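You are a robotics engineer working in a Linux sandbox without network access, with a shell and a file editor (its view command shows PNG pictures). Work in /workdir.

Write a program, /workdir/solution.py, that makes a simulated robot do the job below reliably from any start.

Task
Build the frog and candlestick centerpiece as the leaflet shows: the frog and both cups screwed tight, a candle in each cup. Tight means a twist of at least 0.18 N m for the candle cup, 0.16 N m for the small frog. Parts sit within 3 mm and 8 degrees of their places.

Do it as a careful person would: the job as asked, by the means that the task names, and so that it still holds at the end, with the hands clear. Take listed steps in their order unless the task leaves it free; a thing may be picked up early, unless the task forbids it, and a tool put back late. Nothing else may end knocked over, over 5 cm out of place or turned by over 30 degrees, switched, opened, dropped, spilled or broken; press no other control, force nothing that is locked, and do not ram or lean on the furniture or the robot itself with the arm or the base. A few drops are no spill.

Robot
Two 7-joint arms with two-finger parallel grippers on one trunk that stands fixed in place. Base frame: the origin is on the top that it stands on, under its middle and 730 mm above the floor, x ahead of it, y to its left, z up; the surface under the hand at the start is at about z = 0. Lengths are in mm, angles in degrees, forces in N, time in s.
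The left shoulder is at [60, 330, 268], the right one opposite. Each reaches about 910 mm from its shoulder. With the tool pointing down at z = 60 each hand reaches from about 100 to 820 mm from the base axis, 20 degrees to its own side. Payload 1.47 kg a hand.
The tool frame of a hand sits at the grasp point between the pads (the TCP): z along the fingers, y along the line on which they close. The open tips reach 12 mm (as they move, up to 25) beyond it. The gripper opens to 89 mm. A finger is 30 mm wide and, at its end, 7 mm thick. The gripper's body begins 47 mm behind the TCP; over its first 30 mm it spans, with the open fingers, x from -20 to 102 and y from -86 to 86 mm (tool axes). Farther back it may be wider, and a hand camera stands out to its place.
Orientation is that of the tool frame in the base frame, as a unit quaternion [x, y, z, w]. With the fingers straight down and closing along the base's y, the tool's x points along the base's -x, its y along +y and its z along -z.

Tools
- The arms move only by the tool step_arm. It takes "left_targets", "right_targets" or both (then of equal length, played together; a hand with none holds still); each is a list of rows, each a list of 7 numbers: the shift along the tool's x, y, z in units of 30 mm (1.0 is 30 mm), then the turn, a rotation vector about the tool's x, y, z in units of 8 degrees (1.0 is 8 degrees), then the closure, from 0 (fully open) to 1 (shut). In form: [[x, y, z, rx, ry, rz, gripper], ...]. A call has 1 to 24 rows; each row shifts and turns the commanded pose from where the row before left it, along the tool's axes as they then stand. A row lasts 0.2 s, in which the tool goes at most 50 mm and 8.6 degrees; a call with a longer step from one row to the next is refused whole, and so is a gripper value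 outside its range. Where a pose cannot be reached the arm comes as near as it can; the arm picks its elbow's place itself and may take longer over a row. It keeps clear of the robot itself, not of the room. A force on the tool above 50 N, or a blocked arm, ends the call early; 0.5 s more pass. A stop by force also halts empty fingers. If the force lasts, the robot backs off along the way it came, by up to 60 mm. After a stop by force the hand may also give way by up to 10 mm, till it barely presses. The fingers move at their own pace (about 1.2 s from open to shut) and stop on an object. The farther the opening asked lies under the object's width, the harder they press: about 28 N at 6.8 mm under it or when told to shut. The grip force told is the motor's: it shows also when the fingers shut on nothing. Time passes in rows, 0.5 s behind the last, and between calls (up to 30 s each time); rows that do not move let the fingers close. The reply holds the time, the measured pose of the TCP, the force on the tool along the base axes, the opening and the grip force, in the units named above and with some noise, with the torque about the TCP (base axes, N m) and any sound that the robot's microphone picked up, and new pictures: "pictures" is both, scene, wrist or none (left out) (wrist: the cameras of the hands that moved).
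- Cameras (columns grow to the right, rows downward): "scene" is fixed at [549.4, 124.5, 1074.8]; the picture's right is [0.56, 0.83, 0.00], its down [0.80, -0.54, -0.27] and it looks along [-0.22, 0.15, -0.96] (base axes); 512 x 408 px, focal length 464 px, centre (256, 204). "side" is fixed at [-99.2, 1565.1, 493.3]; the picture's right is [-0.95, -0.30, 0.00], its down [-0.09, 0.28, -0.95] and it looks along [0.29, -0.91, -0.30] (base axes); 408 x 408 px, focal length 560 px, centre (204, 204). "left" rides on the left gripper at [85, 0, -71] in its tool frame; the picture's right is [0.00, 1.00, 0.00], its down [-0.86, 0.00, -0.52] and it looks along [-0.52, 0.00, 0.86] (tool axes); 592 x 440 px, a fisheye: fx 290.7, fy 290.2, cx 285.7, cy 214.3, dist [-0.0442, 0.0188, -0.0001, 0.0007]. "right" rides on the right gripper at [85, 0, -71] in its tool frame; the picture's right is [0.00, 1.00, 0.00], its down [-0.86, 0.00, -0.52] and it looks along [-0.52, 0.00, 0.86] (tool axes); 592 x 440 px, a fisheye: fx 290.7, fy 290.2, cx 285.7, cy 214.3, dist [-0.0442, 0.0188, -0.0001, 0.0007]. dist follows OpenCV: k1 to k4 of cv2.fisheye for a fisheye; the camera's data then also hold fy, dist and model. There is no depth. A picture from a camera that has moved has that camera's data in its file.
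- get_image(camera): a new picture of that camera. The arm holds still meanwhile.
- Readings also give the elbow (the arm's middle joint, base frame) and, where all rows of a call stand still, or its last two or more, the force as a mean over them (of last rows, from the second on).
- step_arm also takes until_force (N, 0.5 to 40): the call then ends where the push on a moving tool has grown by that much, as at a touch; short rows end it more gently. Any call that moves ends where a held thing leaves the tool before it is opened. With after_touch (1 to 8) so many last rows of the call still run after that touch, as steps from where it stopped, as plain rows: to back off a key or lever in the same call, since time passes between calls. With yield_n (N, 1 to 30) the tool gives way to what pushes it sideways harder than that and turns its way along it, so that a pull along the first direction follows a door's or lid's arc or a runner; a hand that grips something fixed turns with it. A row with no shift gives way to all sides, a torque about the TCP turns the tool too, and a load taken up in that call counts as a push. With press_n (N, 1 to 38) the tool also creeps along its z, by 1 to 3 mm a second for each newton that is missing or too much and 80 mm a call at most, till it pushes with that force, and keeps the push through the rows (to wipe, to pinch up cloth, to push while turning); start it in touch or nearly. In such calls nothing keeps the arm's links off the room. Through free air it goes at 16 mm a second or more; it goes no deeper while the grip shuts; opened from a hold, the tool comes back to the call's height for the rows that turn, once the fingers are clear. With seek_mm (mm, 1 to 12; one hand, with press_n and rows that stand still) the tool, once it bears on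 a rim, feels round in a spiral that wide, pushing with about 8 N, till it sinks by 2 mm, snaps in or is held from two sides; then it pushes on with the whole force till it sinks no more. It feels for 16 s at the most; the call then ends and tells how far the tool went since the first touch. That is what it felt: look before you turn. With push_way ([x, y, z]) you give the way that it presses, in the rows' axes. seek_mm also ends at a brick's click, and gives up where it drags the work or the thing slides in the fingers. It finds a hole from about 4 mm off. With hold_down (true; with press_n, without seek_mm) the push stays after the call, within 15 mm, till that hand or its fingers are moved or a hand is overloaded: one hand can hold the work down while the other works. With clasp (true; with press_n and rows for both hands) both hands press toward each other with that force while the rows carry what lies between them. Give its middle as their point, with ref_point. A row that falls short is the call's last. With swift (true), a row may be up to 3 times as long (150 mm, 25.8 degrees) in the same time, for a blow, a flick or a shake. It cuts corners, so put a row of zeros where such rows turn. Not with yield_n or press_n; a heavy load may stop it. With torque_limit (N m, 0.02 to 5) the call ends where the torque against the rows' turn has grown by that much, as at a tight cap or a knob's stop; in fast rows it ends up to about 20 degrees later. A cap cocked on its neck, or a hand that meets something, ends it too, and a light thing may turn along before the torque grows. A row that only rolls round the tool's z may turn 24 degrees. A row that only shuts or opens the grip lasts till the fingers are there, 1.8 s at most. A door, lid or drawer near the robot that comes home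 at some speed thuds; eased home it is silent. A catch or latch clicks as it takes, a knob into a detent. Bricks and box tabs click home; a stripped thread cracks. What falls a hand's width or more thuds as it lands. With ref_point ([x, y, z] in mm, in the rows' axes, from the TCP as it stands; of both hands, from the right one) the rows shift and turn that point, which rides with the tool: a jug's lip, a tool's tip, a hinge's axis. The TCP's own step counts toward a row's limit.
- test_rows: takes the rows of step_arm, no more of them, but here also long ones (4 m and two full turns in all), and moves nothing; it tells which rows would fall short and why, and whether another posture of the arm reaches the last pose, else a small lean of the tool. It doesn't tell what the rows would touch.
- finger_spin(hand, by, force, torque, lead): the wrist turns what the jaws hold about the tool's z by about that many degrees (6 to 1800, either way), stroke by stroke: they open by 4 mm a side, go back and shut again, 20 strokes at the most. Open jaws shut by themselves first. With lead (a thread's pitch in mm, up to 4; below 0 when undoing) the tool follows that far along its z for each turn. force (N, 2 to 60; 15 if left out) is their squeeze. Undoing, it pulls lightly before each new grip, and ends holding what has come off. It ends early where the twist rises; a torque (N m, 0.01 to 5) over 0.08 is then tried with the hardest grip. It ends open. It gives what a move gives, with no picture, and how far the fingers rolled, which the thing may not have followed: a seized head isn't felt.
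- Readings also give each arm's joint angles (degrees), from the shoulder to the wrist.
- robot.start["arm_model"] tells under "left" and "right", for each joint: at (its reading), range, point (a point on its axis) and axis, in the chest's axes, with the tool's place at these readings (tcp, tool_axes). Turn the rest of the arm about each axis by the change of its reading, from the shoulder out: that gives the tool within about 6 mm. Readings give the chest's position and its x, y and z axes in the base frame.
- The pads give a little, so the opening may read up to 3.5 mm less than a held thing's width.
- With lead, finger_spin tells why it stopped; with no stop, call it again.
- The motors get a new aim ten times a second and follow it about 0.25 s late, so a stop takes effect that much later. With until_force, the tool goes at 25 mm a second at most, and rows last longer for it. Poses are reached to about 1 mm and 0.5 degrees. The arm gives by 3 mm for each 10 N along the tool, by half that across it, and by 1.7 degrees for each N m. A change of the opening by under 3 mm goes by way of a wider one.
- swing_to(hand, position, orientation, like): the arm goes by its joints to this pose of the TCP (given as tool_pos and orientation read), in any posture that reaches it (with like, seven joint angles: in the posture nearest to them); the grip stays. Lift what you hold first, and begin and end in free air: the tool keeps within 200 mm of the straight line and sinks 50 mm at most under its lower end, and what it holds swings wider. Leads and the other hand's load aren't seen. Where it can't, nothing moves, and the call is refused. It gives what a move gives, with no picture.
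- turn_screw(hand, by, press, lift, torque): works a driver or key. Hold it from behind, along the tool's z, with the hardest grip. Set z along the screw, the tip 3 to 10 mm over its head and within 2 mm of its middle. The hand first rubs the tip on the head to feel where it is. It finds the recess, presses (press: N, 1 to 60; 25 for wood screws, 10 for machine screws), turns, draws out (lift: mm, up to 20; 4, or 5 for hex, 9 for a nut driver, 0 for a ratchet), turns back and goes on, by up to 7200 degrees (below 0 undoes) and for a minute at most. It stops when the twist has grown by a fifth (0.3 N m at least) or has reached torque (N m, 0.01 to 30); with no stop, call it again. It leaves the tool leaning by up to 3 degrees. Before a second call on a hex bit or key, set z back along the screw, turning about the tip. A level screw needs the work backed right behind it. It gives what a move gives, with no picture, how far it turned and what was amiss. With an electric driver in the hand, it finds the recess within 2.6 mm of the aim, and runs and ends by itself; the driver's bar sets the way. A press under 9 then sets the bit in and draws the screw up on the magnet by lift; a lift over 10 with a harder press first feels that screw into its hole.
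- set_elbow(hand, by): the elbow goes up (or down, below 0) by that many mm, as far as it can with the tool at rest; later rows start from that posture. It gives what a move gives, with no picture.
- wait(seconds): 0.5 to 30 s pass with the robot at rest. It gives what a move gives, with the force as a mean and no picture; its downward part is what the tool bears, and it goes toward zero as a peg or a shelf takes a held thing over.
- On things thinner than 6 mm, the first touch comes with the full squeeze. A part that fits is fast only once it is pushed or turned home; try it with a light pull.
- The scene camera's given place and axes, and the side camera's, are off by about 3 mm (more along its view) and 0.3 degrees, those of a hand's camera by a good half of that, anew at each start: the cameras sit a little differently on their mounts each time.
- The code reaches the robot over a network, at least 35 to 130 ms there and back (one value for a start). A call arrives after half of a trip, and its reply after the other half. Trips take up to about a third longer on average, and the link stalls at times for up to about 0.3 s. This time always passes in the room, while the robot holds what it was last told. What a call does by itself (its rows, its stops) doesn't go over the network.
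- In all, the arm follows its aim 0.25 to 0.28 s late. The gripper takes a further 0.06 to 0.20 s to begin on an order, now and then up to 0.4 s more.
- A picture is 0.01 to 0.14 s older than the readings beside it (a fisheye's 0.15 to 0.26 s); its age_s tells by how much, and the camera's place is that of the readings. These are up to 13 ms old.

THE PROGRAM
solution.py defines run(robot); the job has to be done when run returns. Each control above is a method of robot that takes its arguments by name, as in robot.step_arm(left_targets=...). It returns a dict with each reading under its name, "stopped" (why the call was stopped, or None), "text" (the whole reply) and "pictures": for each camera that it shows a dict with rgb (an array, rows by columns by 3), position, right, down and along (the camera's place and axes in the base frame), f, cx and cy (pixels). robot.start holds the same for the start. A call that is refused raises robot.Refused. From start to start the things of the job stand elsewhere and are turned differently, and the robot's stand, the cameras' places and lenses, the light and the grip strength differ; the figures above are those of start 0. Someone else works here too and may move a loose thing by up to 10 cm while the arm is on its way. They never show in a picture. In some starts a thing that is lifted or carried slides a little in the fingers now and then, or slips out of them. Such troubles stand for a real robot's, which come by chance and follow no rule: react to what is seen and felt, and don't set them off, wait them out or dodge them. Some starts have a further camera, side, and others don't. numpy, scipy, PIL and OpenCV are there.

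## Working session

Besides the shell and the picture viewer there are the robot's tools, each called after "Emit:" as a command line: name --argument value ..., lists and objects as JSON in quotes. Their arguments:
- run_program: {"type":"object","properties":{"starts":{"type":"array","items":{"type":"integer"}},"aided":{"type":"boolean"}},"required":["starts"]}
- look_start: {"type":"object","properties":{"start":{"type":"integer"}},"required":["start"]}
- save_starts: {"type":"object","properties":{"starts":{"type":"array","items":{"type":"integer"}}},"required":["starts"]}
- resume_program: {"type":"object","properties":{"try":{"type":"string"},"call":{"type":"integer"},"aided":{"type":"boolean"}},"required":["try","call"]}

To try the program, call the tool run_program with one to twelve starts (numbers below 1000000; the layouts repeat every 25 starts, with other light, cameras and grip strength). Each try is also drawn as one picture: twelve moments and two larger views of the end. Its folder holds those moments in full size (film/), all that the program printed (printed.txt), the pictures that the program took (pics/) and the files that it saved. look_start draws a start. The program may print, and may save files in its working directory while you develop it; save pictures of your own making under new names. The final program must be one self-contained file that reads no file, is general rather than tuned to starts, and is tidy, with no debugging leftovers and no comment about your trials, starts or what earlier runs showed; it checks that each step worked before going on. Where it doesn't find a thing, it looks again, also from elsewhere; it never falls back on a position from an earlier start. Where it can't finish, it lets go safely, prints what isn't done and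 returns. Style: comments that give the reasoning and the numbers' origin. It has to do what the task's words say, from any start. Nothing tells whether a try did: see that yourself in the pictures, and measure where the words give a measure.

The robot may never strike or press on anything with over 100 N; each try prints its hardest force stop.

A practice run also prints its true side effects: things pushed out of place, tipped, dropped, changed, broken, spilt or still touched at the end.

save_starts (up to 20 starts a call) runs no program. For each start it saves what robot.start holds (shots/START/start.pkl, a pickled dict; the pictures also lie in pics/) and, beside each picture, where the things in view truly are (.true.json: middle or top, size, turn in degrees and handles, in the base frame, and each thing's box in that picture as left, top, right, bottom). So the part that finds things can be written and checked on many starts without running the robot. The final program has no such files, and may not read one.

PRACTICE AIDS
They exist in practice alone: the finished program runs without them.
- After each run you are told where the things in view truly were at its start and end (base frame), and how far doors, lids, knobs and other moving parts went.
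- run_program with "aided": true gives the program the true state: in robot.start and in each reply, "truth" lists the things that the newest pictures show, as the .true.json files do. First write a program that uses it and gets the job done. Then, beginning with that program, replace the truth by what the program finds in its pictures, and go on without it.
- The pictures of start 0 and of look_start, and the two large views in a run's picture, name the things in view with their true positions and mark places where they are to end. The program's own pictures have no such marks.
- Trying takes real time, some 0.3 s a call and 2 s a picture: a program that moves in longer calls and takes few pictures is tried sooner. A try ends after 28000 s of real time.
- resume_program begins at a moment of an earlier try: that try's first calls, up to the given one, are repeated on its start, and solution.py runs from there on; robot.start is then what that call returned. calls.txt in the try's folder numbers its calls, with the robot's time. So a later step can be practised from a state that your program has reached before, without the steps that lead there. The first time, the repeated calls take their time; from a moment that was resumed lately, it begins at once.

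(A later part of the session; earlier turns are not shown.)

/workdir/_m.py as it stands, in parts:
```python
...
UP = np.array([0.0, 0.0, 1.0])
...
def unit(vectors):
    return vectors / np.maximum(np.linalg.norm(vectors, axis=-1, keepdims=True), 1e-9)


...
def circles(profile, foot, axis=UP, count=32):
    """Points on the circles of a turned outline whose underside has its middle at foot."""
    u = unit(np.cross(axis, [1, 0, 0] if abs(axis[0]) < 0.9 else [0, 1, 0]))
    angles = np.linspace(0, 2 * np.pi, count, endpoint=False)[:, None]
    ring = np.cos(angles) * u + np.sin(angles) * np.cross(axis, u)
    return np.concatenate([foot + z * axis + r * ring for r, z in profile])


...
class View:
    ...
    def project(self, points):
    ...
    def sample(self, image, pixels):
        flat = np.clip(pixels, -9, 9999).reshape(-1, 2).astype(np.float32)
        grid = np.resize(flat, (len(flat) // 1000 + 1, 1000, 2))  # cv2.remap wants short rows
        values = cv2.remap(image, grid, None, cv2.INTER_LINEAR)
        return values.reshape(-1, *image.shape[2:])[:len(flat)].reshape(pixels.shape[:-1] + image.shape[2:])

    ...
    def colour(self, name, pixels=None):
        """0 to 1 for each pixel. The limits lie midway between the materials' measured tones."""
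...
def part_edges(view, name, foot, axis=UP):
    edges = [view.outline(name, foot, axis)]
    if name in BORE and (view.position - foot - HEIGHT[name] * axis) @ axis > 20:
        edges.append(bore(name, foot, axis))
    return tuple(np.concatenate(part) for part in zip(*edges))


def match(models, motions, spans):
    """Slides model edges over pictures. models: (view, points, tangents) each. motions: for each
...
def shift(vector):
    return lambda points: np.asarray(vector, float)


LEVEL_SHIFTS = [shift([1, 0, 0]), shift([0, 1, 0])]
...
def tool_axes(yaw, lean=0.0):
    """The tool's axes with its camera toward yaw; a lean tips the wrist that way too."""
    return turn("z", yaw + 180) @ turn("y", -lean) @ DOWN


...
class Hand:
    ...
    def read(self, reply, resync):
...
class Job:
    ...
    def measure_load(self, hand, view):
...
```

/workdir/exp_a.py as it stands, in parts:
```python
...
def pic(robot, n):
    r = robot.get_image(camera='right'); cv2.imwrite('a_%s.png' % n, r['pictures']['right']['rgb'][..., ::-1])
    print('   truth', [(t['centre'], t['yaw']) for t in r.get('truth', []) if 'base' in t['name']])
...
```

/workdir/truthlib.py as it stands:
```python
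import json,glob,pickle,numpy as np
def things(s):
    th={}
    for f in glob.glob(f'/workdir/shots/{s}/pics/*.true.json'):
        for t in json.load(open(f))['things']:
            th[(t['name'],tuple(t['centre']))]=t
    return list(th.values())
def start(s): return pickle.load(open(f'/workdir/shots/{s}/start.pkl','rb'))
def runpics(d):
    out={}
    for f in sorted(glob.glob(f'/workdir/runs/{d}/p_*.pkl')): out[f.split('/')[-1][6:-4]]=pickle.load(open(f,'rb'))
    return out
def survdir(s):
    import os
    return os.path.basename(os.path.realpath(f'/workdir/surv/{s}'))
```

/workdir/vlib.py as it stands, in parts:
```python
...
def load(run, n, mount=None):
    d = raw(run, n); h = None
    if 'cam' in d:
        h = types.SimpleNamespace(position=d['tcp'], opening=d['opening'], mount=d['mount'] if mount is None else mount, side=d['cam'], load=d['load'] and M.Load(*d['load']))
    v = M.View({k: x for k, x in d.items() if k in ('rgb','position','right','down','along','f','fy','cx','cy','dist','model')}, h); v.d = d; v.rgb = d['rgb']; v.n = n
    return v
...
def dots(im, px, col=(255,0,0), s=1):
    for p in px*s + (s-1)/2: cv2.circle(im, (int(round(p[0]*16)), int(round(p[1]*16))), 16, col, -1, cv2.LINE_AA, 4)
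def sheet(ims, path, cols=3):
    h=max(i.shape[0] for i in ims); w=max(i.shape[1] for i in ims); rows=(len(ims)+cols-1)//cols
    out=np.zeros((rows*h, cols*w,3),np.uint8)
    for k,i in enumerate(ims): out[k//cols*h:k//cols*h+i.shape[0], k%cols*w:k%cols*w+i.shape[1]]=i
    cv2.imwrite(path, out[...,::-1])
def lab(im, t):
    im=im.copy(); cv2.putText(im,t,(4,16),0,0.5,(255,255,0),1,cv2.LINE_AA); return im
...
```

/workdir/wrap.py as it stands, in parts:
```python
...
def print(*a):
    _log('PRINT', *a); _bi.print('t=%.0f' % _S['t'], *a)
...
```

View /workdir/view/s.png

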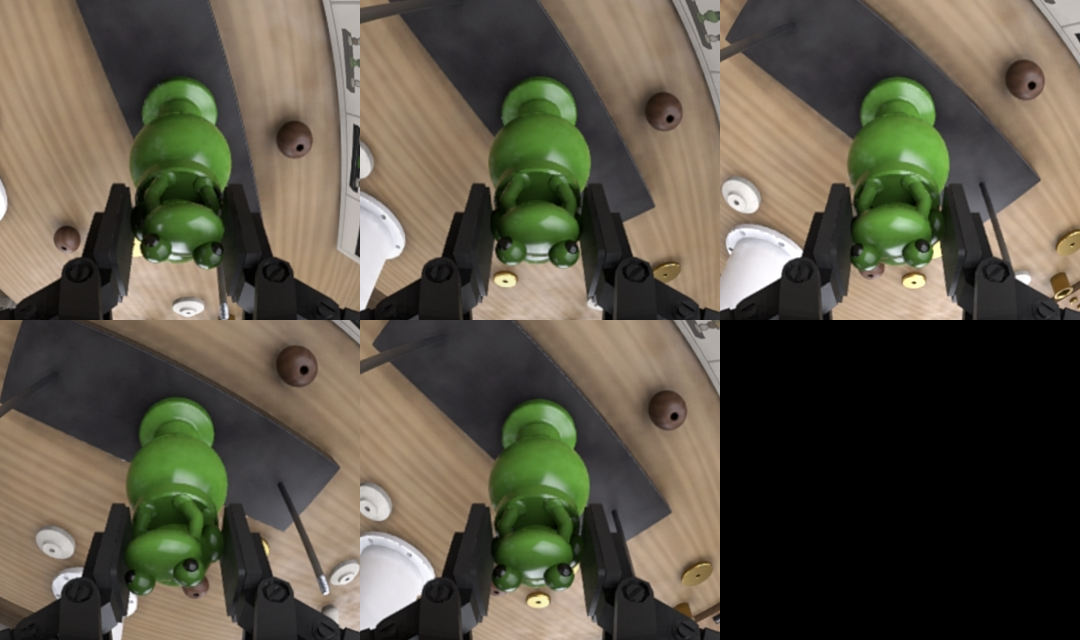

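```bash
cd /workdir && cat > t_seek.py <<'E'
import re,glob,sys,numpy as np
pat=sys.argv[1] if len(sys.argv)>1 else '021'
def pos(l): return np.array([float(x) for x in re.search(r'\[([^\]]+)\] F',l).group(1).split()])
def frc(l): return np.array([float(x) for x in re.search(r'F \[([^\]]+)\]',l).group(1).split()])
TIP={'tall':179.5,'middle':128,'short':140}
for f in sorted(glob.glob('runs/%s_start*/log.txt'%pat)):
    L=open(f).read().split('\n'); 
    for i,l in enumerate(L):
        if '>> fit' in l: name=l.split('[')[1].split('[')[0].strip(); rod=l.split()[-1]; foot=float(l.split('[')[2].split(']')[0].split()[2]); lean=float(l.split(']')[1])
        if 'seek_mm' in l and abs(lean)<1:
            p0,p1=pos(L[i-2]),pos(l); dt=float(l.split()[1])-float(L[i-2].split()[1])
            txt=l[l.index('q ['):].split(']',1)[1]
            print(f.split('/')[1][9:],l.split()[0],'%-14s %-6s'%(name,rod),'touch %5.1f'%(p0[2]-foot-TIP[rod]),'F',frc(L[i-2]),'d',(p1-p0).round(1),'%.0fs'%dt,txt[:110])
E
python3 t_seek.py | cut -c1-220
```

```text
10 242 round foot     tall   touch  -2.0 F [ 0.4 -0.7  0.1] d [ -1.9  -1.7 -68.9] 12s  ['the right tool went since the first touch: [-1.8, -1.7, 0.0]', 'stopped in row 3 (right hand): it sank and 
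10 586 candle cup     short  touch  -1.3 F [-1.7  0.1  0.7] d [-3.4 -2.9 -3. ] 11s  ['the right tool went since the first touch: [-2.9, -3.0, -0.1]', 'stopped in row 3 (right hand): it sank and
10 620 candle         short  touch  23.0 F [-0.1  1.2 -1. ] d [ -4.8  -1.7 -18.3] 19s  ['the right tool went since the first touch: [-4.9, -2.0, 0.1]']
11 145 finial collar  middle touch   0.1 F [-0.3  1.1  0.7] d [ -0.4   0.6 -67.2] 9s  ['the right tool went since the first touch: [-0.5, 0.4, -66.8]']
11 177 finial ball    middle touch  -2.9 F [-0.1 -0.7 -0.8] d [ -1.9  -0.3 -54. ] 10s  ['the right tool went since the first touch: [-1.7, -0.3, 0.0]', 'stopped in row 3 (right hand): it sank and 
11 207 frog           middle touch   1.4 F [-0.2  1.1  0.5] d [ 0.6 -2.3 -4.6] 7s  ['the right tool went since the first touch: [0.5, -2.2, -4.6]', 'stopped in row 3 (right hand): it sank and 
11 311 vase spindle   tall   touch  -1.6 F [ 0.1 -0.8 -0.7] d [  0.    0.2 -57.6] 13s  
11 344 spacer ring    tall   touch  -1.4 F [ 0.9  0.  -1.1] d [ -5.6  -0.6 -57.2] 14s  ['the right tool went since the first touch: [-6.5, -0.3, -0.1]', 'stopped in row 3 (right hand): it sank and
11 469 vase spindle   short  touch  -1.5 F [ 0.4 -0.1 -0.5] d [  0.2   1.2 -73.7] 12s  ['the right tool went since the first touch: [0.2, 1.2, 0.0]', 'stopped in row 3 (right hand): it sank and be
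11 567 candle cup     tall   touch  -1.4 F [ 0.4 -0.6 -0.3] d [ 0.2  0.4 -3.6] 4s  ['the right tool went since the first touch: [-0.2, 0.4, -3.2]', 'stopped in row 3 (right hand): it sank and 
11 646 candle         short  touch  23.1 F [ 0.6  0.4 -0.4] d [ -6.6  -1.3 -18.3] 13s  ['the right tool went since the first touch: [-6.6, -0.9, 0.4]', 'stopped in row 3 (right hand): it sank and 
11 678 candle         tall   touch  25.1 F [-0.5  0.3 -0.3] d [  3.1   1.9 -21.1] 8s  ['the right tool went since the first touch: [3.1, 1.9, -20.8]', 'stopped in row 3 (right hand): it sank and 
12 140 finial collar  middle touch  -0.8 F [ 0.4 -0.6 -0.5] d [ -1.5   0.2 -66.5] 19s  ['the right tool went since the first touch: [-1.5, 0.4, -0.1]', 'stopped in row 3 (right hand): it sank and 
12 201 frog           middle touch  -3.1 F [ 0.2 -0.5  0. ] d [-0.1  0.9 -0.7] 17s  ['the right tool went since the first touch: [0.0, 0.8, -0.4]']
12 304 vase spindle   tall   touch  -1.3 F [-1.2 -0.6  0.1] d [ -0.5  -0.6 -69.5] 9s  ['the right tool went since the first touch: [-0.8, -0.8, -69.3]']
12 335 spacer ring    tall   touch  -1.5 F [-1.1 -0.2  0.1] d [ -1.1  -0.4 -57. ] 8s  ['the right tool went since the first touch: [-1.0, -0.6, -57.1]', 'stopped in row 3 (right hand): it sank an
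12 366 spool spindle  tall   touch  -1.8 F [0.6 0.2 0.3] d [ -6.6   2.4 -47.4] 16s  ['the right tool went since the first touch: [-6.4, 2.8, 0.0]', 'stopped in row 3 (right hand): it sank and b
12 456 vase spindle   short  touch  -2.4 F [ 0.2  0.  -0.1] d [ -0.6   1.  -67.3] 9s  ['the right tool went since the first touch: [-1.9, 0.4, -67.2]']
12 484 ball bead      short  touch  -1.5 F [-0.8  0.3  0.2] d [ -5.   -0.2 -46.5] 18s  ['the right tool went since the first touch: [-5.2, -0.6, 0.0]', 'stopped in row 3 (right hand): it sank and 
13 208 frog           middle touch   1.2 F [-0.7  0.4  0.6] d [-1.6 -0.8 -4.6] 8s  ['the left tool went since the first touch: [-1.6, -0.7, -4.7]', 'stopped in row 3 (left hand): it sank and b
13 313 vase spindle   tall   touch  -1.2 F [ 0.4  0.2 -0.4] d [  0.7  -0.9 -73.3] 10s  ['the left tool went since the first touch: [-0.1, -0.6, -72.8]']
13 581 candle cup     tall   touch  -0.9 F [0.1 0.3 0.4] d [-0.4  0.8 -3.7] 5s  ['the left tool went since the first touch: [0.0, 0.2, 0.0]', 'stopped in row 3 (left hand): it sank and bear
13 617 candle cup     short  touch  -0.4 F [-0.8 -0.5  0. ] d [-1.2 -0.5 -3.8] 7s  ['the left tool went since the first touch: [-1.4, -0.2, -3.5]', 'stopped in row 3 (left hand): it sank and b
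13 651 candle         short  touch  25.7 F [-0.4 -0.2 -0.3] d [  2.1  -1.6 -20.8] 6s  ['the left tool went since the first touch: [2.0, -1.6, -20.8]', 'stopped in row 3 (left hand): it sank and b
3 139 finial collar  middle touch   0.1 F [-0.6  0.4  0.3] d [ -1.1   0.2 -67.1] 9s  ['the right tool went since the first touch: [-1.2, 0.3, -66.9]']
3 238 frog           middle touch   1.5 F [0.3 1.  0.8] d [ 3.9  4.3 -0.2] 17s  ['the right tool went since the first touch: [3.5, 4.3, -0.2]']
3 252 frog           middle touch   1.2 F [-0.4 -1.   0.5] d [-3.8  2.7  0.2] 17s  ['the right tool went since the first touch: [-4.4, 2.9, 0.0]']
3 268 frog           middle touch   1.0 F [-0.3  0.6  0.2] d [-4.2  2.6  0.1] 17s  ['the right tool went since the first touch: [-4.4, 2.5, 0.3]']
3 284 frog           middle touch   0.9 F [-0.2 -0.5  1.2] d [2.9 4.7 0. ] 17s  ['the right tool went since the first touch: [2.6, 4.4, 0.1]']
3 300 frog           middle touch   0.7 F [ 0.  -0.6  0.4] d [3.1 4.2 0. ] 17s  ['the right tool went since the first touch: [2.6, 4.7, 0.1]']
3 314 frog           middle touch   0.7 F [-0.3 -1.3  0.6] d [-4.9 -0.4  0.3] 17s  ['the right tool went since the first touch: [-5.6, -0.1, 0.2]']
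3 330 frog           middle touch   0.6 F [ 0.5 -0.2 -0.3] d [-3.   4.3  0.3] 17s  ['the right tool went since the first touch: [-3.5, 4.2, 0.4]']
4 139 finial collar  middle touch  -0.3 F [-0.8 -0.1  0.7] d [ -0.7   0.1 -66.7] 8s  ['the right tool went since the first touch: [-0.9, 0.0, -66.7]']
4 197 frog           middle touch   0.0 F [ 0.  -1.2  0.4] d [ 0.1 -0.5 -3.2] 5s  ['the right tool went since the first touch: [-0.3, -0.9, -3.6]', 'stopped in row 3 (right hand): it sank and
4 241 round foot     tall   touch  -1.8 F [-1.8 -0.1 -0.9] d [ -0.9   2.2 -68.4] 12s  ['the right tool went since the first touch: [-0.6, 2.0, 0.0]', 'stopped in row 3 (right hand): it sank and b
4 482 ball bead      short  touch  -1.5 F [-0.3  0.5  0.3] d [ -0.6   0.2 -46.3] 7s  ['the right tool went since the first touch: [-0.7, 0.5, -46.5]', 'stopped in row 3 (right hand): it sank and
4 613 candle cup     short  touch   0.6 F [-0.2  0.9  0.1] d [-0.2  2.1 -4.6] 6s  ['the right tool went since the first touch: [-0.6, 2.1, -4.6]', 'stopped in row 3 (right hand): it sank and 
4 680 candle         tall   touch  23.0 F [0.  0.3 0.5] d [ -6.2   1.7 -18.1] 21s  ['the right tool went since the first touch: [-6.5, 1.2, 0.5]']
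5 184 finial ball    middle touch  -0.6 F [0.5 0.2 0. ] d [ -1.9   1.6 -56.4] 17s  ['the left tool went since the first touch: [-2.0, 1.3, 0.0]', 'stopped in row 3 (left hand): it sank and bea
5 214 frog           middle touch   0.7 F [-0.6 -0.8  1.4] d [-2.4 -1.8 -5.6] 8s  ['the left tool went since the first touch: [-3.0, -1.3, -4.6]', 'stopped in row 3 (left hand): it sank and b
5 257 round foot     tall   touch  -1.7 F [-0.9 -0.2 -0.8] d [ -1.3   0.5 -68.9] 8s  ['the left tool went since the first touch: [-1.4, 0.6, -68.8]']
5 441 round foot     short  touch  -2.0 F [-0.2  0.2 -0.8] d [ -0.5  -0.6 -68. ] 9s  ['the right tool went since the first touch: [-0.7, -0.8, -68.2]']
5 471 vase spindle   short  touch  -2.7 F [ 1.   1.1 -1. ] d [ -0.3   0.7 -54.8] 13s  
6 295 frog           middle touch   0.2 F [-0.2  0.7  0.5] d [-0.8  0.2 -4.8] 6s  ['the right tool went since the first touch: [-0.5, 0.0, -4.4]', 'stopped in row 3 (right hand): it sank and 
6 332 round foot     tall   touch  -1.8 F [-0.7  0.9  0.8] d [ -0.3  -0.4 -68.9] 9s  ['the right tool went since the first touch: [-0.6, 0.0, -69.0]']
6 392 vase spindle   tall   touch  -2.1 F [ 0.3  0.3 -0.1] d [ -1.7  -0.5 -64.1] 8s  ['the right tool went since the first touch: [-2.3, -0.5, -63.7]']
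6 638 candle cup     tall   touch  -1.8 F [-0.2 -0.2 -0.4] d [-2.2  1.  -3.7] 17s  ['the right tool went since the first touch: [-1.6, 1.2, -0.6]']
6 712 candle cup     short  touch  -1.4 F [-0.1  0.2  0.1] d [-0.7 -0.5 -3. ] 5s  ['the right tool went since the first touch: [-0.2, -0.1, -0.1]', 'stopped in row 3 (right hand): it sank and
6 746 candle         short  touch  23.4 F [0.3 0.  0.6] d [ -1.8   0.4 -18.6] 19s  ['the right tool went since the first touch: [-1.7, 0.5, 0.0]']
7 188 finial ball    middle touch  -0.8 F [0.4 0.9 0. ] d [  0.6   1.2 -56.4] 14s  ['the left tool went since the first touch: [0.3, 0.9, 0.0]', 'stopped in row 3 (left hand): it sank and bear
7 231 frog           middle touch  -2.9 F [-1.1 -0.2  0.4] d [-0.1 -0.1 -0.1] 4s  ['the left tool went since the first touch: [-0.2, -0.1, -0.1]', 'stopped in row 3 (left hand): it sank and b
7 330 vase spindle   tall   touch  -2.0 F [ 1.5 -1.5 -0.9] d [ -4.2  -0.3 -73.3] 18s  ['the left tool went since the first touch: [-4.9, -0.2, 0.0]', 'stopped in row 3 (left hand): it sank and be
7 362 spacer ring    tall   touch  -1.7 F [-1.   0.4 -0.1] d [ -0.1   0.4 -57. ] 8s  ['the left tool went since the first touch: [-0.3, 0.2, -56.8]', 'stopped in row 3 (left hand): it sank and b
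7 542 drip pan       short  touch  -1.0 F [ 0.   0.8 -0.8] d [  0.8  -1.  -17.9] 9s  ['the left tool went since the first touch: [0.5, -0.7, 0.0]', 'stopped in row 3 (left hand): it sank and bea
7 617 candle cup     short  touch  -0.6 F [-0.9  0.  -0.5] d [-1.8  0.3 -3.4] 7s  ['the left tool went since the first touch: [-1.7, 0.1, -3.6]', 'stopped in row 3 (left hand): it sank and be
7 649 candle         short  touch  22.9 F [ 1.5  0.9 -0.9] d [  2.7  -0.7 -18.1] 14s  ['the left tool went since the first touch: [2.1, -0.5, 0.1]', 'stopped in row 3 (left hand): it sank and bea
7 679 candle         tall   touch  23.3 F [2.  0.4 0.4] d [  1.2   0.7 -19. ] 4s  ['the left tool went since the first touch: [1.2, 0.6, -18.4]', 'stopped in row 3 (left hand): it sank and be
8 201 frog           middle touch  -0.2 F [ 0.6  0.4 -0.2] d [ 2.1  0.1 -3.5] 6s  ['the right tool went since the first touch: [0.6, -0.4, -1.9]', 'stopped in row 3 (right hand): it sank and 
8 461 vase spindle   short  touch  -1.1 F [-0.7  0.4  0.5] d [ -1.5   0.  -73. ] 9s  ['the right tool went since the first touch: [-1.7, 0.1, -72.7]']
9 220 frog           middle touch   0.4 F [-0.2 -0.7  0.3] d [-0.3 -1.6 -3.7] 6s  ['the right tool went since the first touch: [-0.3, -1.4, -3.6]', 'stopped in row 3 (right hand): it sank and
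9 391 spool spindle  tall   touch  -1.6 F [-0.7  0.4  0.6] d [ -0.3   0.4 -48. ] 7s  ['the left tool went since the first touch: [-0.3, 0.4, -48.0]', 'stopped in row 3 (left hand): it sank and b
9 519 ball bead      short  touch  -1.5 F [-0.3 -0.8 -0.9] d [ -0.2  -0.5 -46.5] 7s  ['the right tool went since the first touch: [-1.3, -1.3, -46.5]', 'stopped in row 3 (right hand): it sank an
9 581 candle cup     tall   touch  -2.5 F [-0.2  0.  -0.2] d [ 0.4 -3.5 -2. ] 17s  ['the right tool went since the first touch: [0.3, -3.4, 0.1]']
9 625 candle cup     short  touch  -1.5 F [-0.5 -0.4 -1.2] d [-4.7 -1.9 -2.9] 9s  ['the right tool went since the first touch: [-4.2, -1.6, -0.1]', 'stopped in row 3 (right hand): it sank and
9 689 candle         tall   touch  22.8 F [-0.4  0.3 -1.5] d [  1.3  -4.3 -18. ] 20s  ['the right tool went since the first touch: [1.2, -4.2, 0.5]']
```

```bash
cd /workdir && cat dev.py | head -30; cat t_frogpics.py; for s in 2 3 4 5 6 7 8 9 10 11 12 13; do echo -n "$s: "; grep -E '= (locate|still_there|measure_load).*frog' runs/021_start$s/log.txt | grep -o 'pic[0-9]*' | tr '\n' ' '; echo; done
```

```text
import glob,pickle,json,numpy as np,cv2,types
from truthlib import *; from mont import *
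src=''.join(open(f).read() for f in sorted(glob.glob('/workdir/src/p*.py')))
open('/workdir/_m.py','w').write(src)
from _m import *
class FH:
    def __init__(s,side): s.side=side; s.mount=np.zeros(6)
def views(d,sel=lambda n:True):
    H={'left':FH('left'),'right':FH('right')}; out={}
    for n,c in runpics(d).items():
        if not sel(n): continue
        h=None
        if 'dist' in c:
            h=H[c.get('cam') or ('right' if n.startswith('right') else 'left')]; h.position=c['tcp']; h.opening=c['opening']
        v=View(c,h); v.rgb=c['rgb']; v.name=n; out[n]=v
    views.hands=list(H.values())
    return out
COL={'green':(0,255,0),'blue':(0,80,255),'brass':(255,220,0),'brown':(255,0,0),'white':(255,255,255),'grey':(90,0,140),'wood':(70,70,70)}
def classes(v):
    P=np.stack([v.colour(k)*(0.9 if k=='grey' else 1) for k in COL],-1); im=np.array(list(COL.values()),np.uint8)[P.argmax(-1)]; im[P.max(-1)<.5]=0
    im[v.usable==0]=v.rgb[v.usable==0]; return im
from vlib import *
import sys
ims=[]
for run in sorted(os.path.basename(r) for r in glob.glob('runs/02[01]_*')) if (os:=__import__('os')) else []:
    L=open('runs/%s/log.txt'%run).read()
    m=list(re.finditer(r'locate pic(\d+) Part\(frog .*?\) 10 -> \[\s*(\S+)\s+(\S+)',L))[-1]
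    n=int(m[1]); foot=np.array([float(m[2]),float(m[3]),0])
    for k in (n,n+1):
        v=load(run,k); c=v.project(foot+25*UP); h=55 if k==n else 95
        im=cv2.getRectSubPix(v.rgb,(2*h,2*h),tuple(c)); im=cv2.resize(im,(260,260),interpolation=cv2.INTER_CUBIC)
        im=np.clip(255*(im/255.)**0.7,0,255).astype(np.uint8)
        dots(im,(v.project(circles([(20,0)],foot))-c)*130/h+130,(255,0,0)); ims.append(lab(im,run[4:]+' %d'%k))
sheet(ims,'view/s.png',6)
2: pic44 pic45 
3: pic47 pic48 pic49 pic50 pic51 pic52 pic53 pic54 pic55 pic56 pic57 pic58 pic59 pic60 pic61 pic62 pic63 pic64 pic65 
4: pic44 pic45 pic46 pic47 
5: pic45 pic46 pic47 pic48 
6: pic50 pic51 pic52 pic53 pic54 pic55 pic56 pic57 
7: pic46 pic47 pic48 pic49 pic50 pic51 
8: pic44 pic45 pic46 pic47 
9: pic46 pic47 pic48 pic49 
10: pic44 pic45 pic46 pic47 
11: pic44 pic45 pic46 pic47 
12: pic44 pic45 pic46 pic47 
13: pic44 pic45 pic46 pic47 
```

```bash
cd /workdir && cat > t_frog2.py <<'E'
from vlib import *
import sys,os
def plinth(view, foot, axis=UP):
    toward = view.position - foot
    toward = unit(toward - (toward @ axis) * axis)
    angles = np.radians(np.linspace(-80, 80, 33))[:, None]
    spokes = np.cos(angles) * toward + np.sin(angles) * np.cross(axis, toward)
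    return foot + 20 * spokes, np.cross(axis, spokes)
def find_plinth(view, foot, span):
    shifts = np.mgrid[-span:span + 1, -span:span + 1, :1].reshape(3, -1, 1).T[0, :, None]
    spokes = plinth(view, foot)[0] - foot
    green = view.colour("green").astype(np.float32)
    inside, outside = (view.sample(green, view.project(foot + shifts + share * spokes)).mean(1) for share in (0.92, 1.08))
    disc = view.sample(green, view.project(shifts + circles([(18, 3), (10, 7)], foot))).mean(1)
    sc = inside - outside + disc
    foot = foot + shifts[sc.argmax(), 0]
    step, share = match([(view, *plinth(view, foot))], LEVEL_SHIFTS, [1.5, 1.5])
    return foot + [*step, 0], sc.max(), share[0]
if __name__=='__main__':
  ims=[]
  for run in sorted(os.path.basename(r) for r in glob.glob('runs/02[01]_*')):
    L=open('runs/%s/log.txt'%run).read()
    m=list(re.finditer(r'locate pic(\d+) Part\(frog .*?\) 10 -> \[\s*(\S+)\s+(\S+)',L))[-1]
    n=int(m[1]); foot0=np.array([float(m[2]),float(m[3]),0]); res=[]
    for k in (n,n+1):
        v=load(run,k); foot,sc,sh=find_plinth(v,foot0,16); res.append('%s %.2f %.2f'%((foot-foot0)[:2].round(1),sc,sh))
        c=v.project(foot+25*UP); h=55 if k==n else 95
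        im=cv2.getRectSubPix(v.rgb,(2*h,2*h),tuple(c)); im=cv2.resize(im,(260,260),interpolation=cv2.INTER_CUBIC)
        im=np.clip(255*(im/255.)**0.7,0,255).astype(np.uint8)
        dots(im,(v.project(plinth(v,foot)[0])-c)*130/h+130,(255,0,0)); ims.append(lab(im,run[4:]+' %d'%k))
    print(run,res)
  sheet(ims,'view/s.png',6)
E
python3 t_frog2.py
```

```text
020_start0 ['[0. 0.] 2.00 0.87', '[-1.  0.] 2.00 0.87']
020_start1 ['[-0.3 -0.2] 2.00 0.88', '[-1.1 -0.8] 1.97 0.90']
021_start10 ['[-0.1  0.2] 2.00 0.92', '[-1.   0.3] 2.00 0.91']
021_start11 ['[-0.2  0.2] 1.99 0.91', '[-0.2 -0.1] 2.00 0.87']
021_start12 ['[ 0.1 -0.2] 1.99 0.88', '[-0.1 -0.3] 2.00 0.86']
021_start13 ['[0. 0.] 1.97 0.93', '[-0.3  0.3] 2.00 0.92']
021_start2 ['[ 0.1 -0. ] 1.98 0.90', '[ 1.1 -0.9] 1.97 0.87']
021_start3 ['[ -7.  -10.6] 2.00 0.94', '[ -8.1 -11.2] 1.97 0.90']
021_start4 ['[0. 0.] 2.00 0.95', '[-0.3 -0.2] 2.00 0.91']
021_start5 ['[-0.2 -0.1] 1.98 0.91', '[-1.4  0.3] 2.00 0.90']
021_start6 ['[0. 0.] 2.00 0.96', '[-0.1 -0. ] 2.00 0.90']
021_start7 ['[-0.   0.1] 1.96 0.87', '[-0.4 -0.1] 2.00 0.93']
021_start8 ['[0. 0.] 1.99 0.90', '[-0.1 -0.4] 2.00 0.84']
021_start9 ['[ 0.1 -0.2] 1.99 0.92', '[-0.  -0.7] 2.00 0.90']
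```

View /workdir/view/s.png

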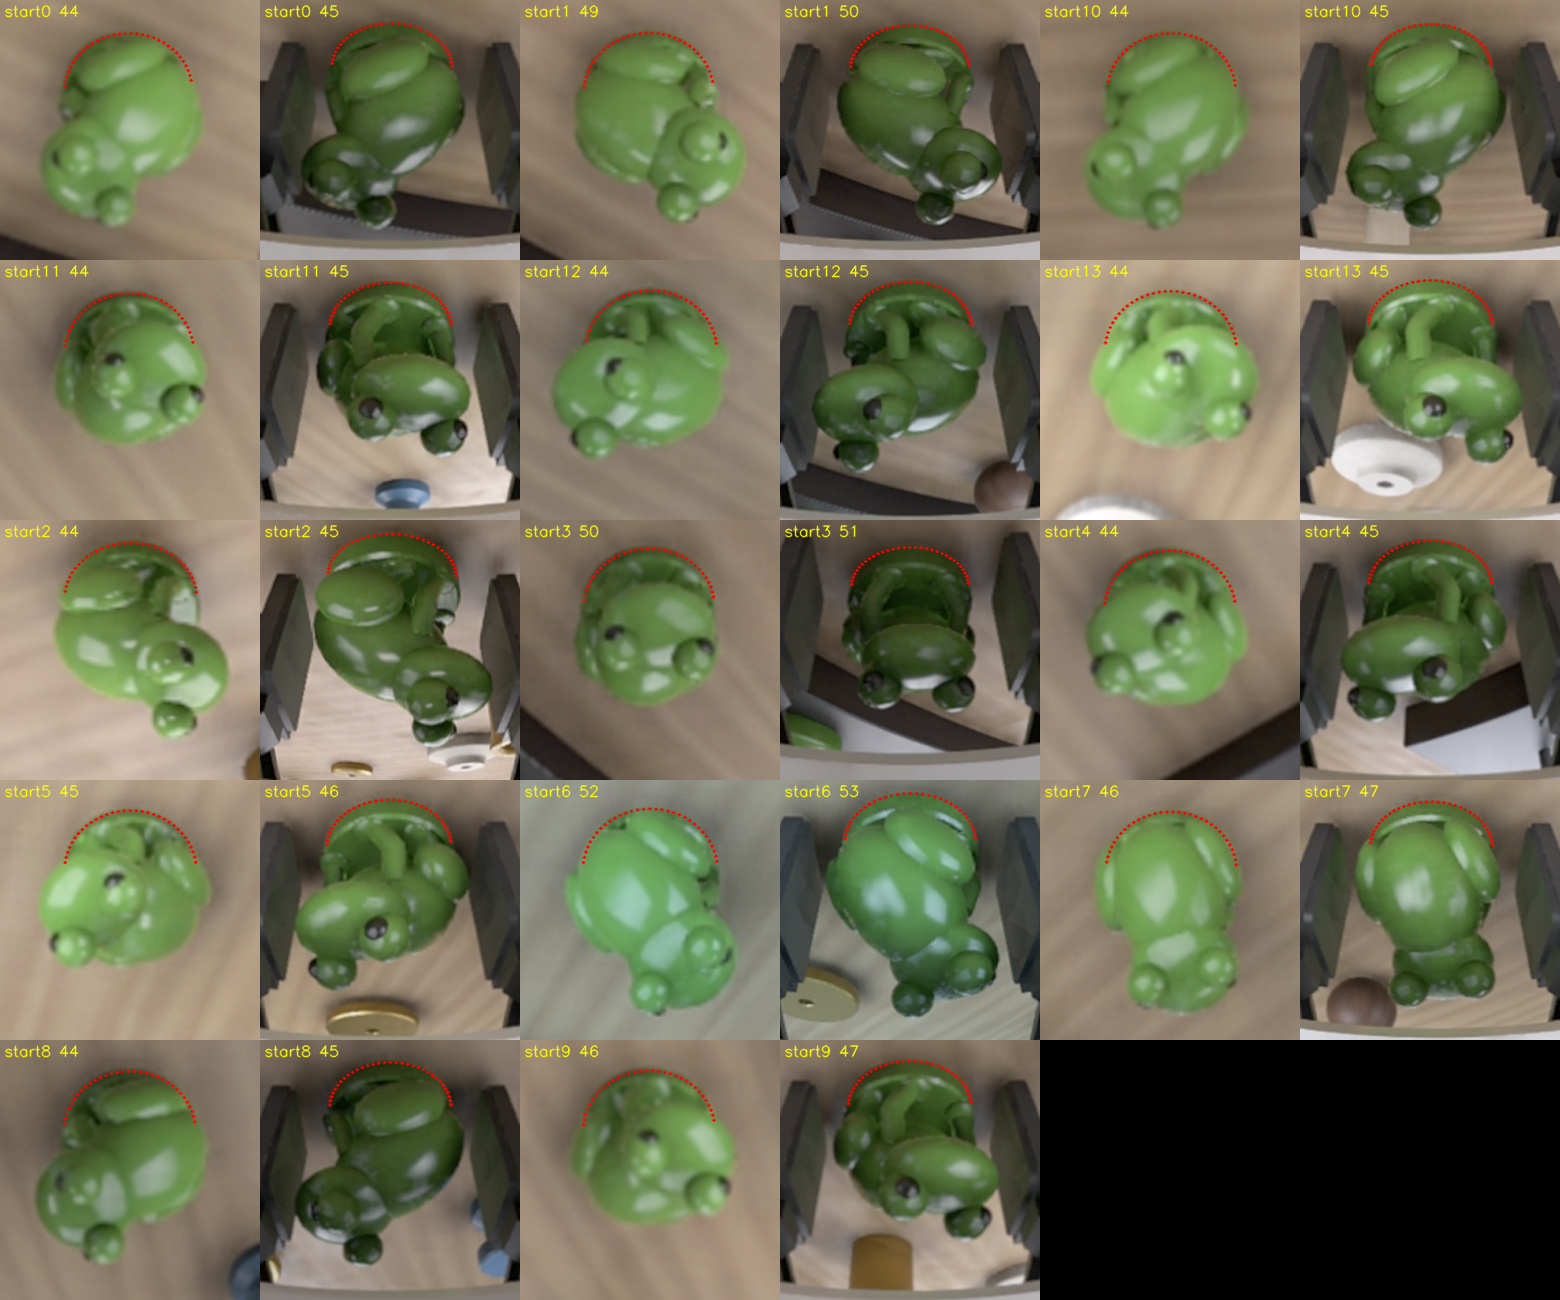

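```bash
cd /workdir && cat > t_slide.py <<'E'
from vlib import *
from t_frog2 import plinth
import sys,os
def edges(v,name,foot,axis):
    return plinth(v,foot,axis) if name=='frog' else part_edges(v,name,foot,axis)
def slide(v,load):
    name=load.name
    foot, axis = v.tcp + v.tool @ load.foot, v.tool @ tool_axes(0, load.lean).T @ UP
    out=[]
    for drop in np.arange(0,26,4):
        step,share=match([(v,*edges(v,name,foot-drop*axis,axis))],[shift(-axis),shift(v.tool[:,1])],[2.5,1.5])
        out.append((share[0],drop+step[0],step[1]))
    return out
if __name__=='__main__':
  rows={}
  for run in sorted(os.path.basename(r) for r in glob.glob('runs/021_*')):
    L=open('runs/%s/log.txt'%run).read().split('\n')
    for i,l in enumerate(L):
        m=re.search(r'= measure_load.*pic(\d+) ->',l)
        if not m: continue
        v=load(run,int(m[1])); ld=v.hand.load
        o=slide(v,ld); b=max(o); other=max([x for x in o if abs(x[1]-b[1])>3.5])
        true=re.search(r'TRUE in hand .*?(\[.*?\])',L[i-1]) 
        rows.setdefault(ld.name,[]).append((b[1],b[0],other[0],run[9:]+':'+m[1],b[2],o[0][0],true and true[1]))
  for name,r in rows.items():
    a=np.array([x[:3] for x in r]); print('%-14s n=%d drop med %.1f sd %.1f share min %.2f med %.2f  runner-up max %.2f'%(name,len(r),np.median(a[:,0]),1.5*np.median(np.abs(a[:,0]-np.median(a[:,0]))),a[:,1].min(),np.median(a[:,1]),a[:,2].max()))
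    for x in r:
        if abs(x[0])>2.5 or x[1]<0.4: print('      ',x[3],'drop %.1f share %.2f other %.2f y %.1f at0 %.2f'%(x[0],x[1],x[2],x[4],x[5]),x[6])
E
time python3 t_slide.py
```

```text
finial foot    n=26 drop med -2.0 sd 0.6 share min 0.41 med 0.49  runner-up max 0.31
       12:26 drop -2.7 share 0.62 other 0.22 y 0.5 at0 0.62 [ 0.4 -0.3  0.3]
tapered stem   n=24 drop med -0.2 sd 0.5 share min 0.54 med 0.66  runner-up max 0.35
finial collar  n=24 drop med 0.2 sd 0.7 share min 0.35 med 0.43  runner-up max 0.31
       6:43 drop 0.2 share 0.39 other 0.17 y -0.2 at0 0.39 [-0.3  0.  -0. ]
       9:37 drop 0.9 share 0.35 other 0.29 y 0.3 at0 0.35 [ 1.1 -0.4  0.1]
finial ball    n=24 drop med -0.8 sd 0.5 share min 0.49 med 0.63  runner-up max 0.33
frog           n=38 drop med -0.6 sd 1.7 share min 0.19 med 0.60  runner-up max 0.43
       10:46 drop -4.0 share 0.60 other 0.37 y -1.2 at0 0.60 None
       10:47 drop -3.3 share 0.59 other 0.39 y -0.4 at0 0.59 None
       12:46 drop -3.9 share 0.59 other 0.20 y 0.2 at0 0.59 None
       12:47 drop -3.4 share 0.56 other 0.40 y 0.2 at0 0.56 None
       3:52 drop 19.0 share 0.27 other 0.24 y -1.3 at0 0.08 None
       3:53 drop -1.5 share 0.37 other 0.37 y -0.6 at0 0.37 None
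       3:54 drop 16.2 share 0.21 other 0.18 y -2.6 at0 0.07 None
       3:55 drop 3.0 share 0.38 other 0.37 y -1.3 at0 0.38 None
       3:56 drop 19.4 share 0.26 other 0.24 y -2.2 at0 0.04 None
       3:57 drop 4.2 share 0.37 other 0.35 y 2.5 at0 0.35 None
       3:58 drop 10.3 share 0.19 other 0.18 y -2.5 at0 0.07 None
       3:59 drop 1.3 share 0.36 other 0.33 y -1.6 at0 0.36 None
       3:60 drop 18.9 share 0.20 other 0.20 y 0.9 at0 0.05 None
       3:61 drop -1.6 share 0.38 other 0.35 y 1.0 at0 0.38 None
       3:62 drop 17.3 share 0.25 other 0.22 y -2.6 at0 0.04 None
       3:64 drop 18.6 share 0.26 other 0.22 y -1.7 at0 0.09 None
       3:65 drop 11.2 share 0.39 other 0.34 y -0.2 at0 0.34 None
round foot     n=40 drop med -0.7 sd 0.4 share min 0.44 med 0.57  runner-up max 0.18
ball bead      n=40 drop med -0.5 sd 0.2 share min 0.57 med 0.68  runner-up max 0.27
vase spindle   n=40 drop med -0.5 sd 0.3 share min 0.26 med 0.55  runner-up max 0.25
       5:88 drop -2.2 share 0.26 other 0.19 y 1.2 at0 0.26 [-0.9 -0.1 -1. ]
spacer ring    n=20 drop med -0.5 sd 0.8 share min 0.39 med 0.45  runner-up max 0.38
       4:66 drop 0.3 share 0.39 other 0.38 y 1.0 at0 0.39 [ 0.7  0.3 -0.8]
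       4:67 drop 0.2 share 0.40 other 0.34 y 0.0 at0 0.40 [ 0.6 -0.1 -0.1]
spool spindle  n=20 drop med 0.3 sd 0.1 share min 0.38 med 0.41  runner-up max 0.29
       12:71 drop 0.0 share 0.39 other 0.26 y -0.2 at0 0.39 [0.  0.1 0.1]
       13:71 drop 0.3 share 0.39 other 0.21 y 0.4 at0 0.39 [-0.2 -0.  -0.1]
       5:72 drop 0.4 share 0.39 other 0.27 y 0.4 at0 0.39 [-0.4  0.4  0. ]
       5:73 drop 0.5 share 0.38 other 0.27 y 0.5 at0 0.38 [-0.5 -0.2 -0.2]
       6:82 drop -0.3 share 0.38 other 0.23 y 0.5 at0 0.38 [-0.6  0.3 -0.4]
       8:74 drop 0.5 share 0.38 other 0.27 y 0.6 at0 0.38 [-0.8  0.1 -0. ]
       9:73 drop 0.4 share 0.39 other 0.21 y 1.0 at0 0.39 [-0.1 -0.1 -0.6]
drip pan       n=40 drop med -0.3 sd 0.4 share min 0.49 med 0.68  runner-up max 0.21
candle cup     n=45 drop med -0.4 sd 0.7 share min 0.35 med 0.45  runner-up max 0.41
       11:107 drop -0.2 share 0.38 other 0.28 y -0.6 at0 0.38 None
       13:107 drop -0.9 share 0.35 other 0.26 y 1.6 at0 0.35 None
       4:101 drop -0.9 share 0.39 other 0.33 y 0.9 at0 0.39 None
       4:108 drop -1.0 share 0.37 other 0.25 y -0.2 at0 0.37 None
       5:102 drop 10.7 share 0.45 other 0.30 y 0.6 at0 0.14 None
       5:103 drop 10.7 share 0.42 other 0.34 y 0.6 at0 0.12 None
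       5:104 drop 11.2 share 0.59 other 0.30 y 0.2 at0 0.11 None
       5:105 drop 9.4 share 0.56 other 0.27 y 0.1 at0 0.16 None
       5:106 drop 9.4 share 0.59 other 0.30 y 0.2 at0 0.18 None
       5:107 drop 9.5 share 0.53 other 0.29 y 0.0 at0 0.15 None
       5:108 drop 10.0 share 0.62 other 0.37 y 0.6 at0 0.15 None
       5:109 drop 9.8 share 0.61 other 0.26 y 0.4 at0 0.15 None
       5:110 drop 9.8 share 0.60 other 0.31 y 0.5 at0 0.16 None
       7:105 drop -0.4 share 0.38 other 0.37 y 1.5 at0 0.38 None
candle         n=36 drop med -1.6 sd 2.2 share min 0.43 med 0.61  runner-up max 0.60
       10:116 drop -3.0 share 0.54 other 0.38 y 0.0 at0 0.54 None
       12:111 drop -3.1 share 0.66 other 0.50 y 0.7 at0 0.66 None
       12:116 drop -3.0 share 0.56 other 0.37 y 0.3 at0 0.56 [-0.6 -0.6  0.3]
       13:116 drop -3.4 share 0.71 other 0.49 y 0.0 at0 0.71 None
       4:113 drop -3.0 share 0.69 other 0.50 y 0.3 at0 0.69 None
       4:118 drop -3.1 share 0.47 other 0.42 y 0.3 at0 0.47 [-0.3 -0.2  0.2]
       6:124 drop -3.1 share 0.64 other 0.44 y 0.5 at0 0.64 [-0.3  0.  -0.2]
       7:115 drop -2.5 share 0.60 other 0.46 y 0.4 at0 0.60 None
       7:120 drop -2.5 share 0.71 other 0.44 y 0.5 at0 0.71 [-1.4 -0.2 -0.2]
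       8:120 drop -3.4 share 0.51 other 0.40 y 0.2 at0 0.51 None
       9:113 drop -3.4 share 0.51 other 0.39 y 0.0 at0 0.51 [-0.8  0.2  0.5]
       9:118 drop -3.4 share 0.51 other 0.33 y 0.3 at0 0.51 None
real	0m30.017s
user	0m28.407s
sys	0m0.664s
```

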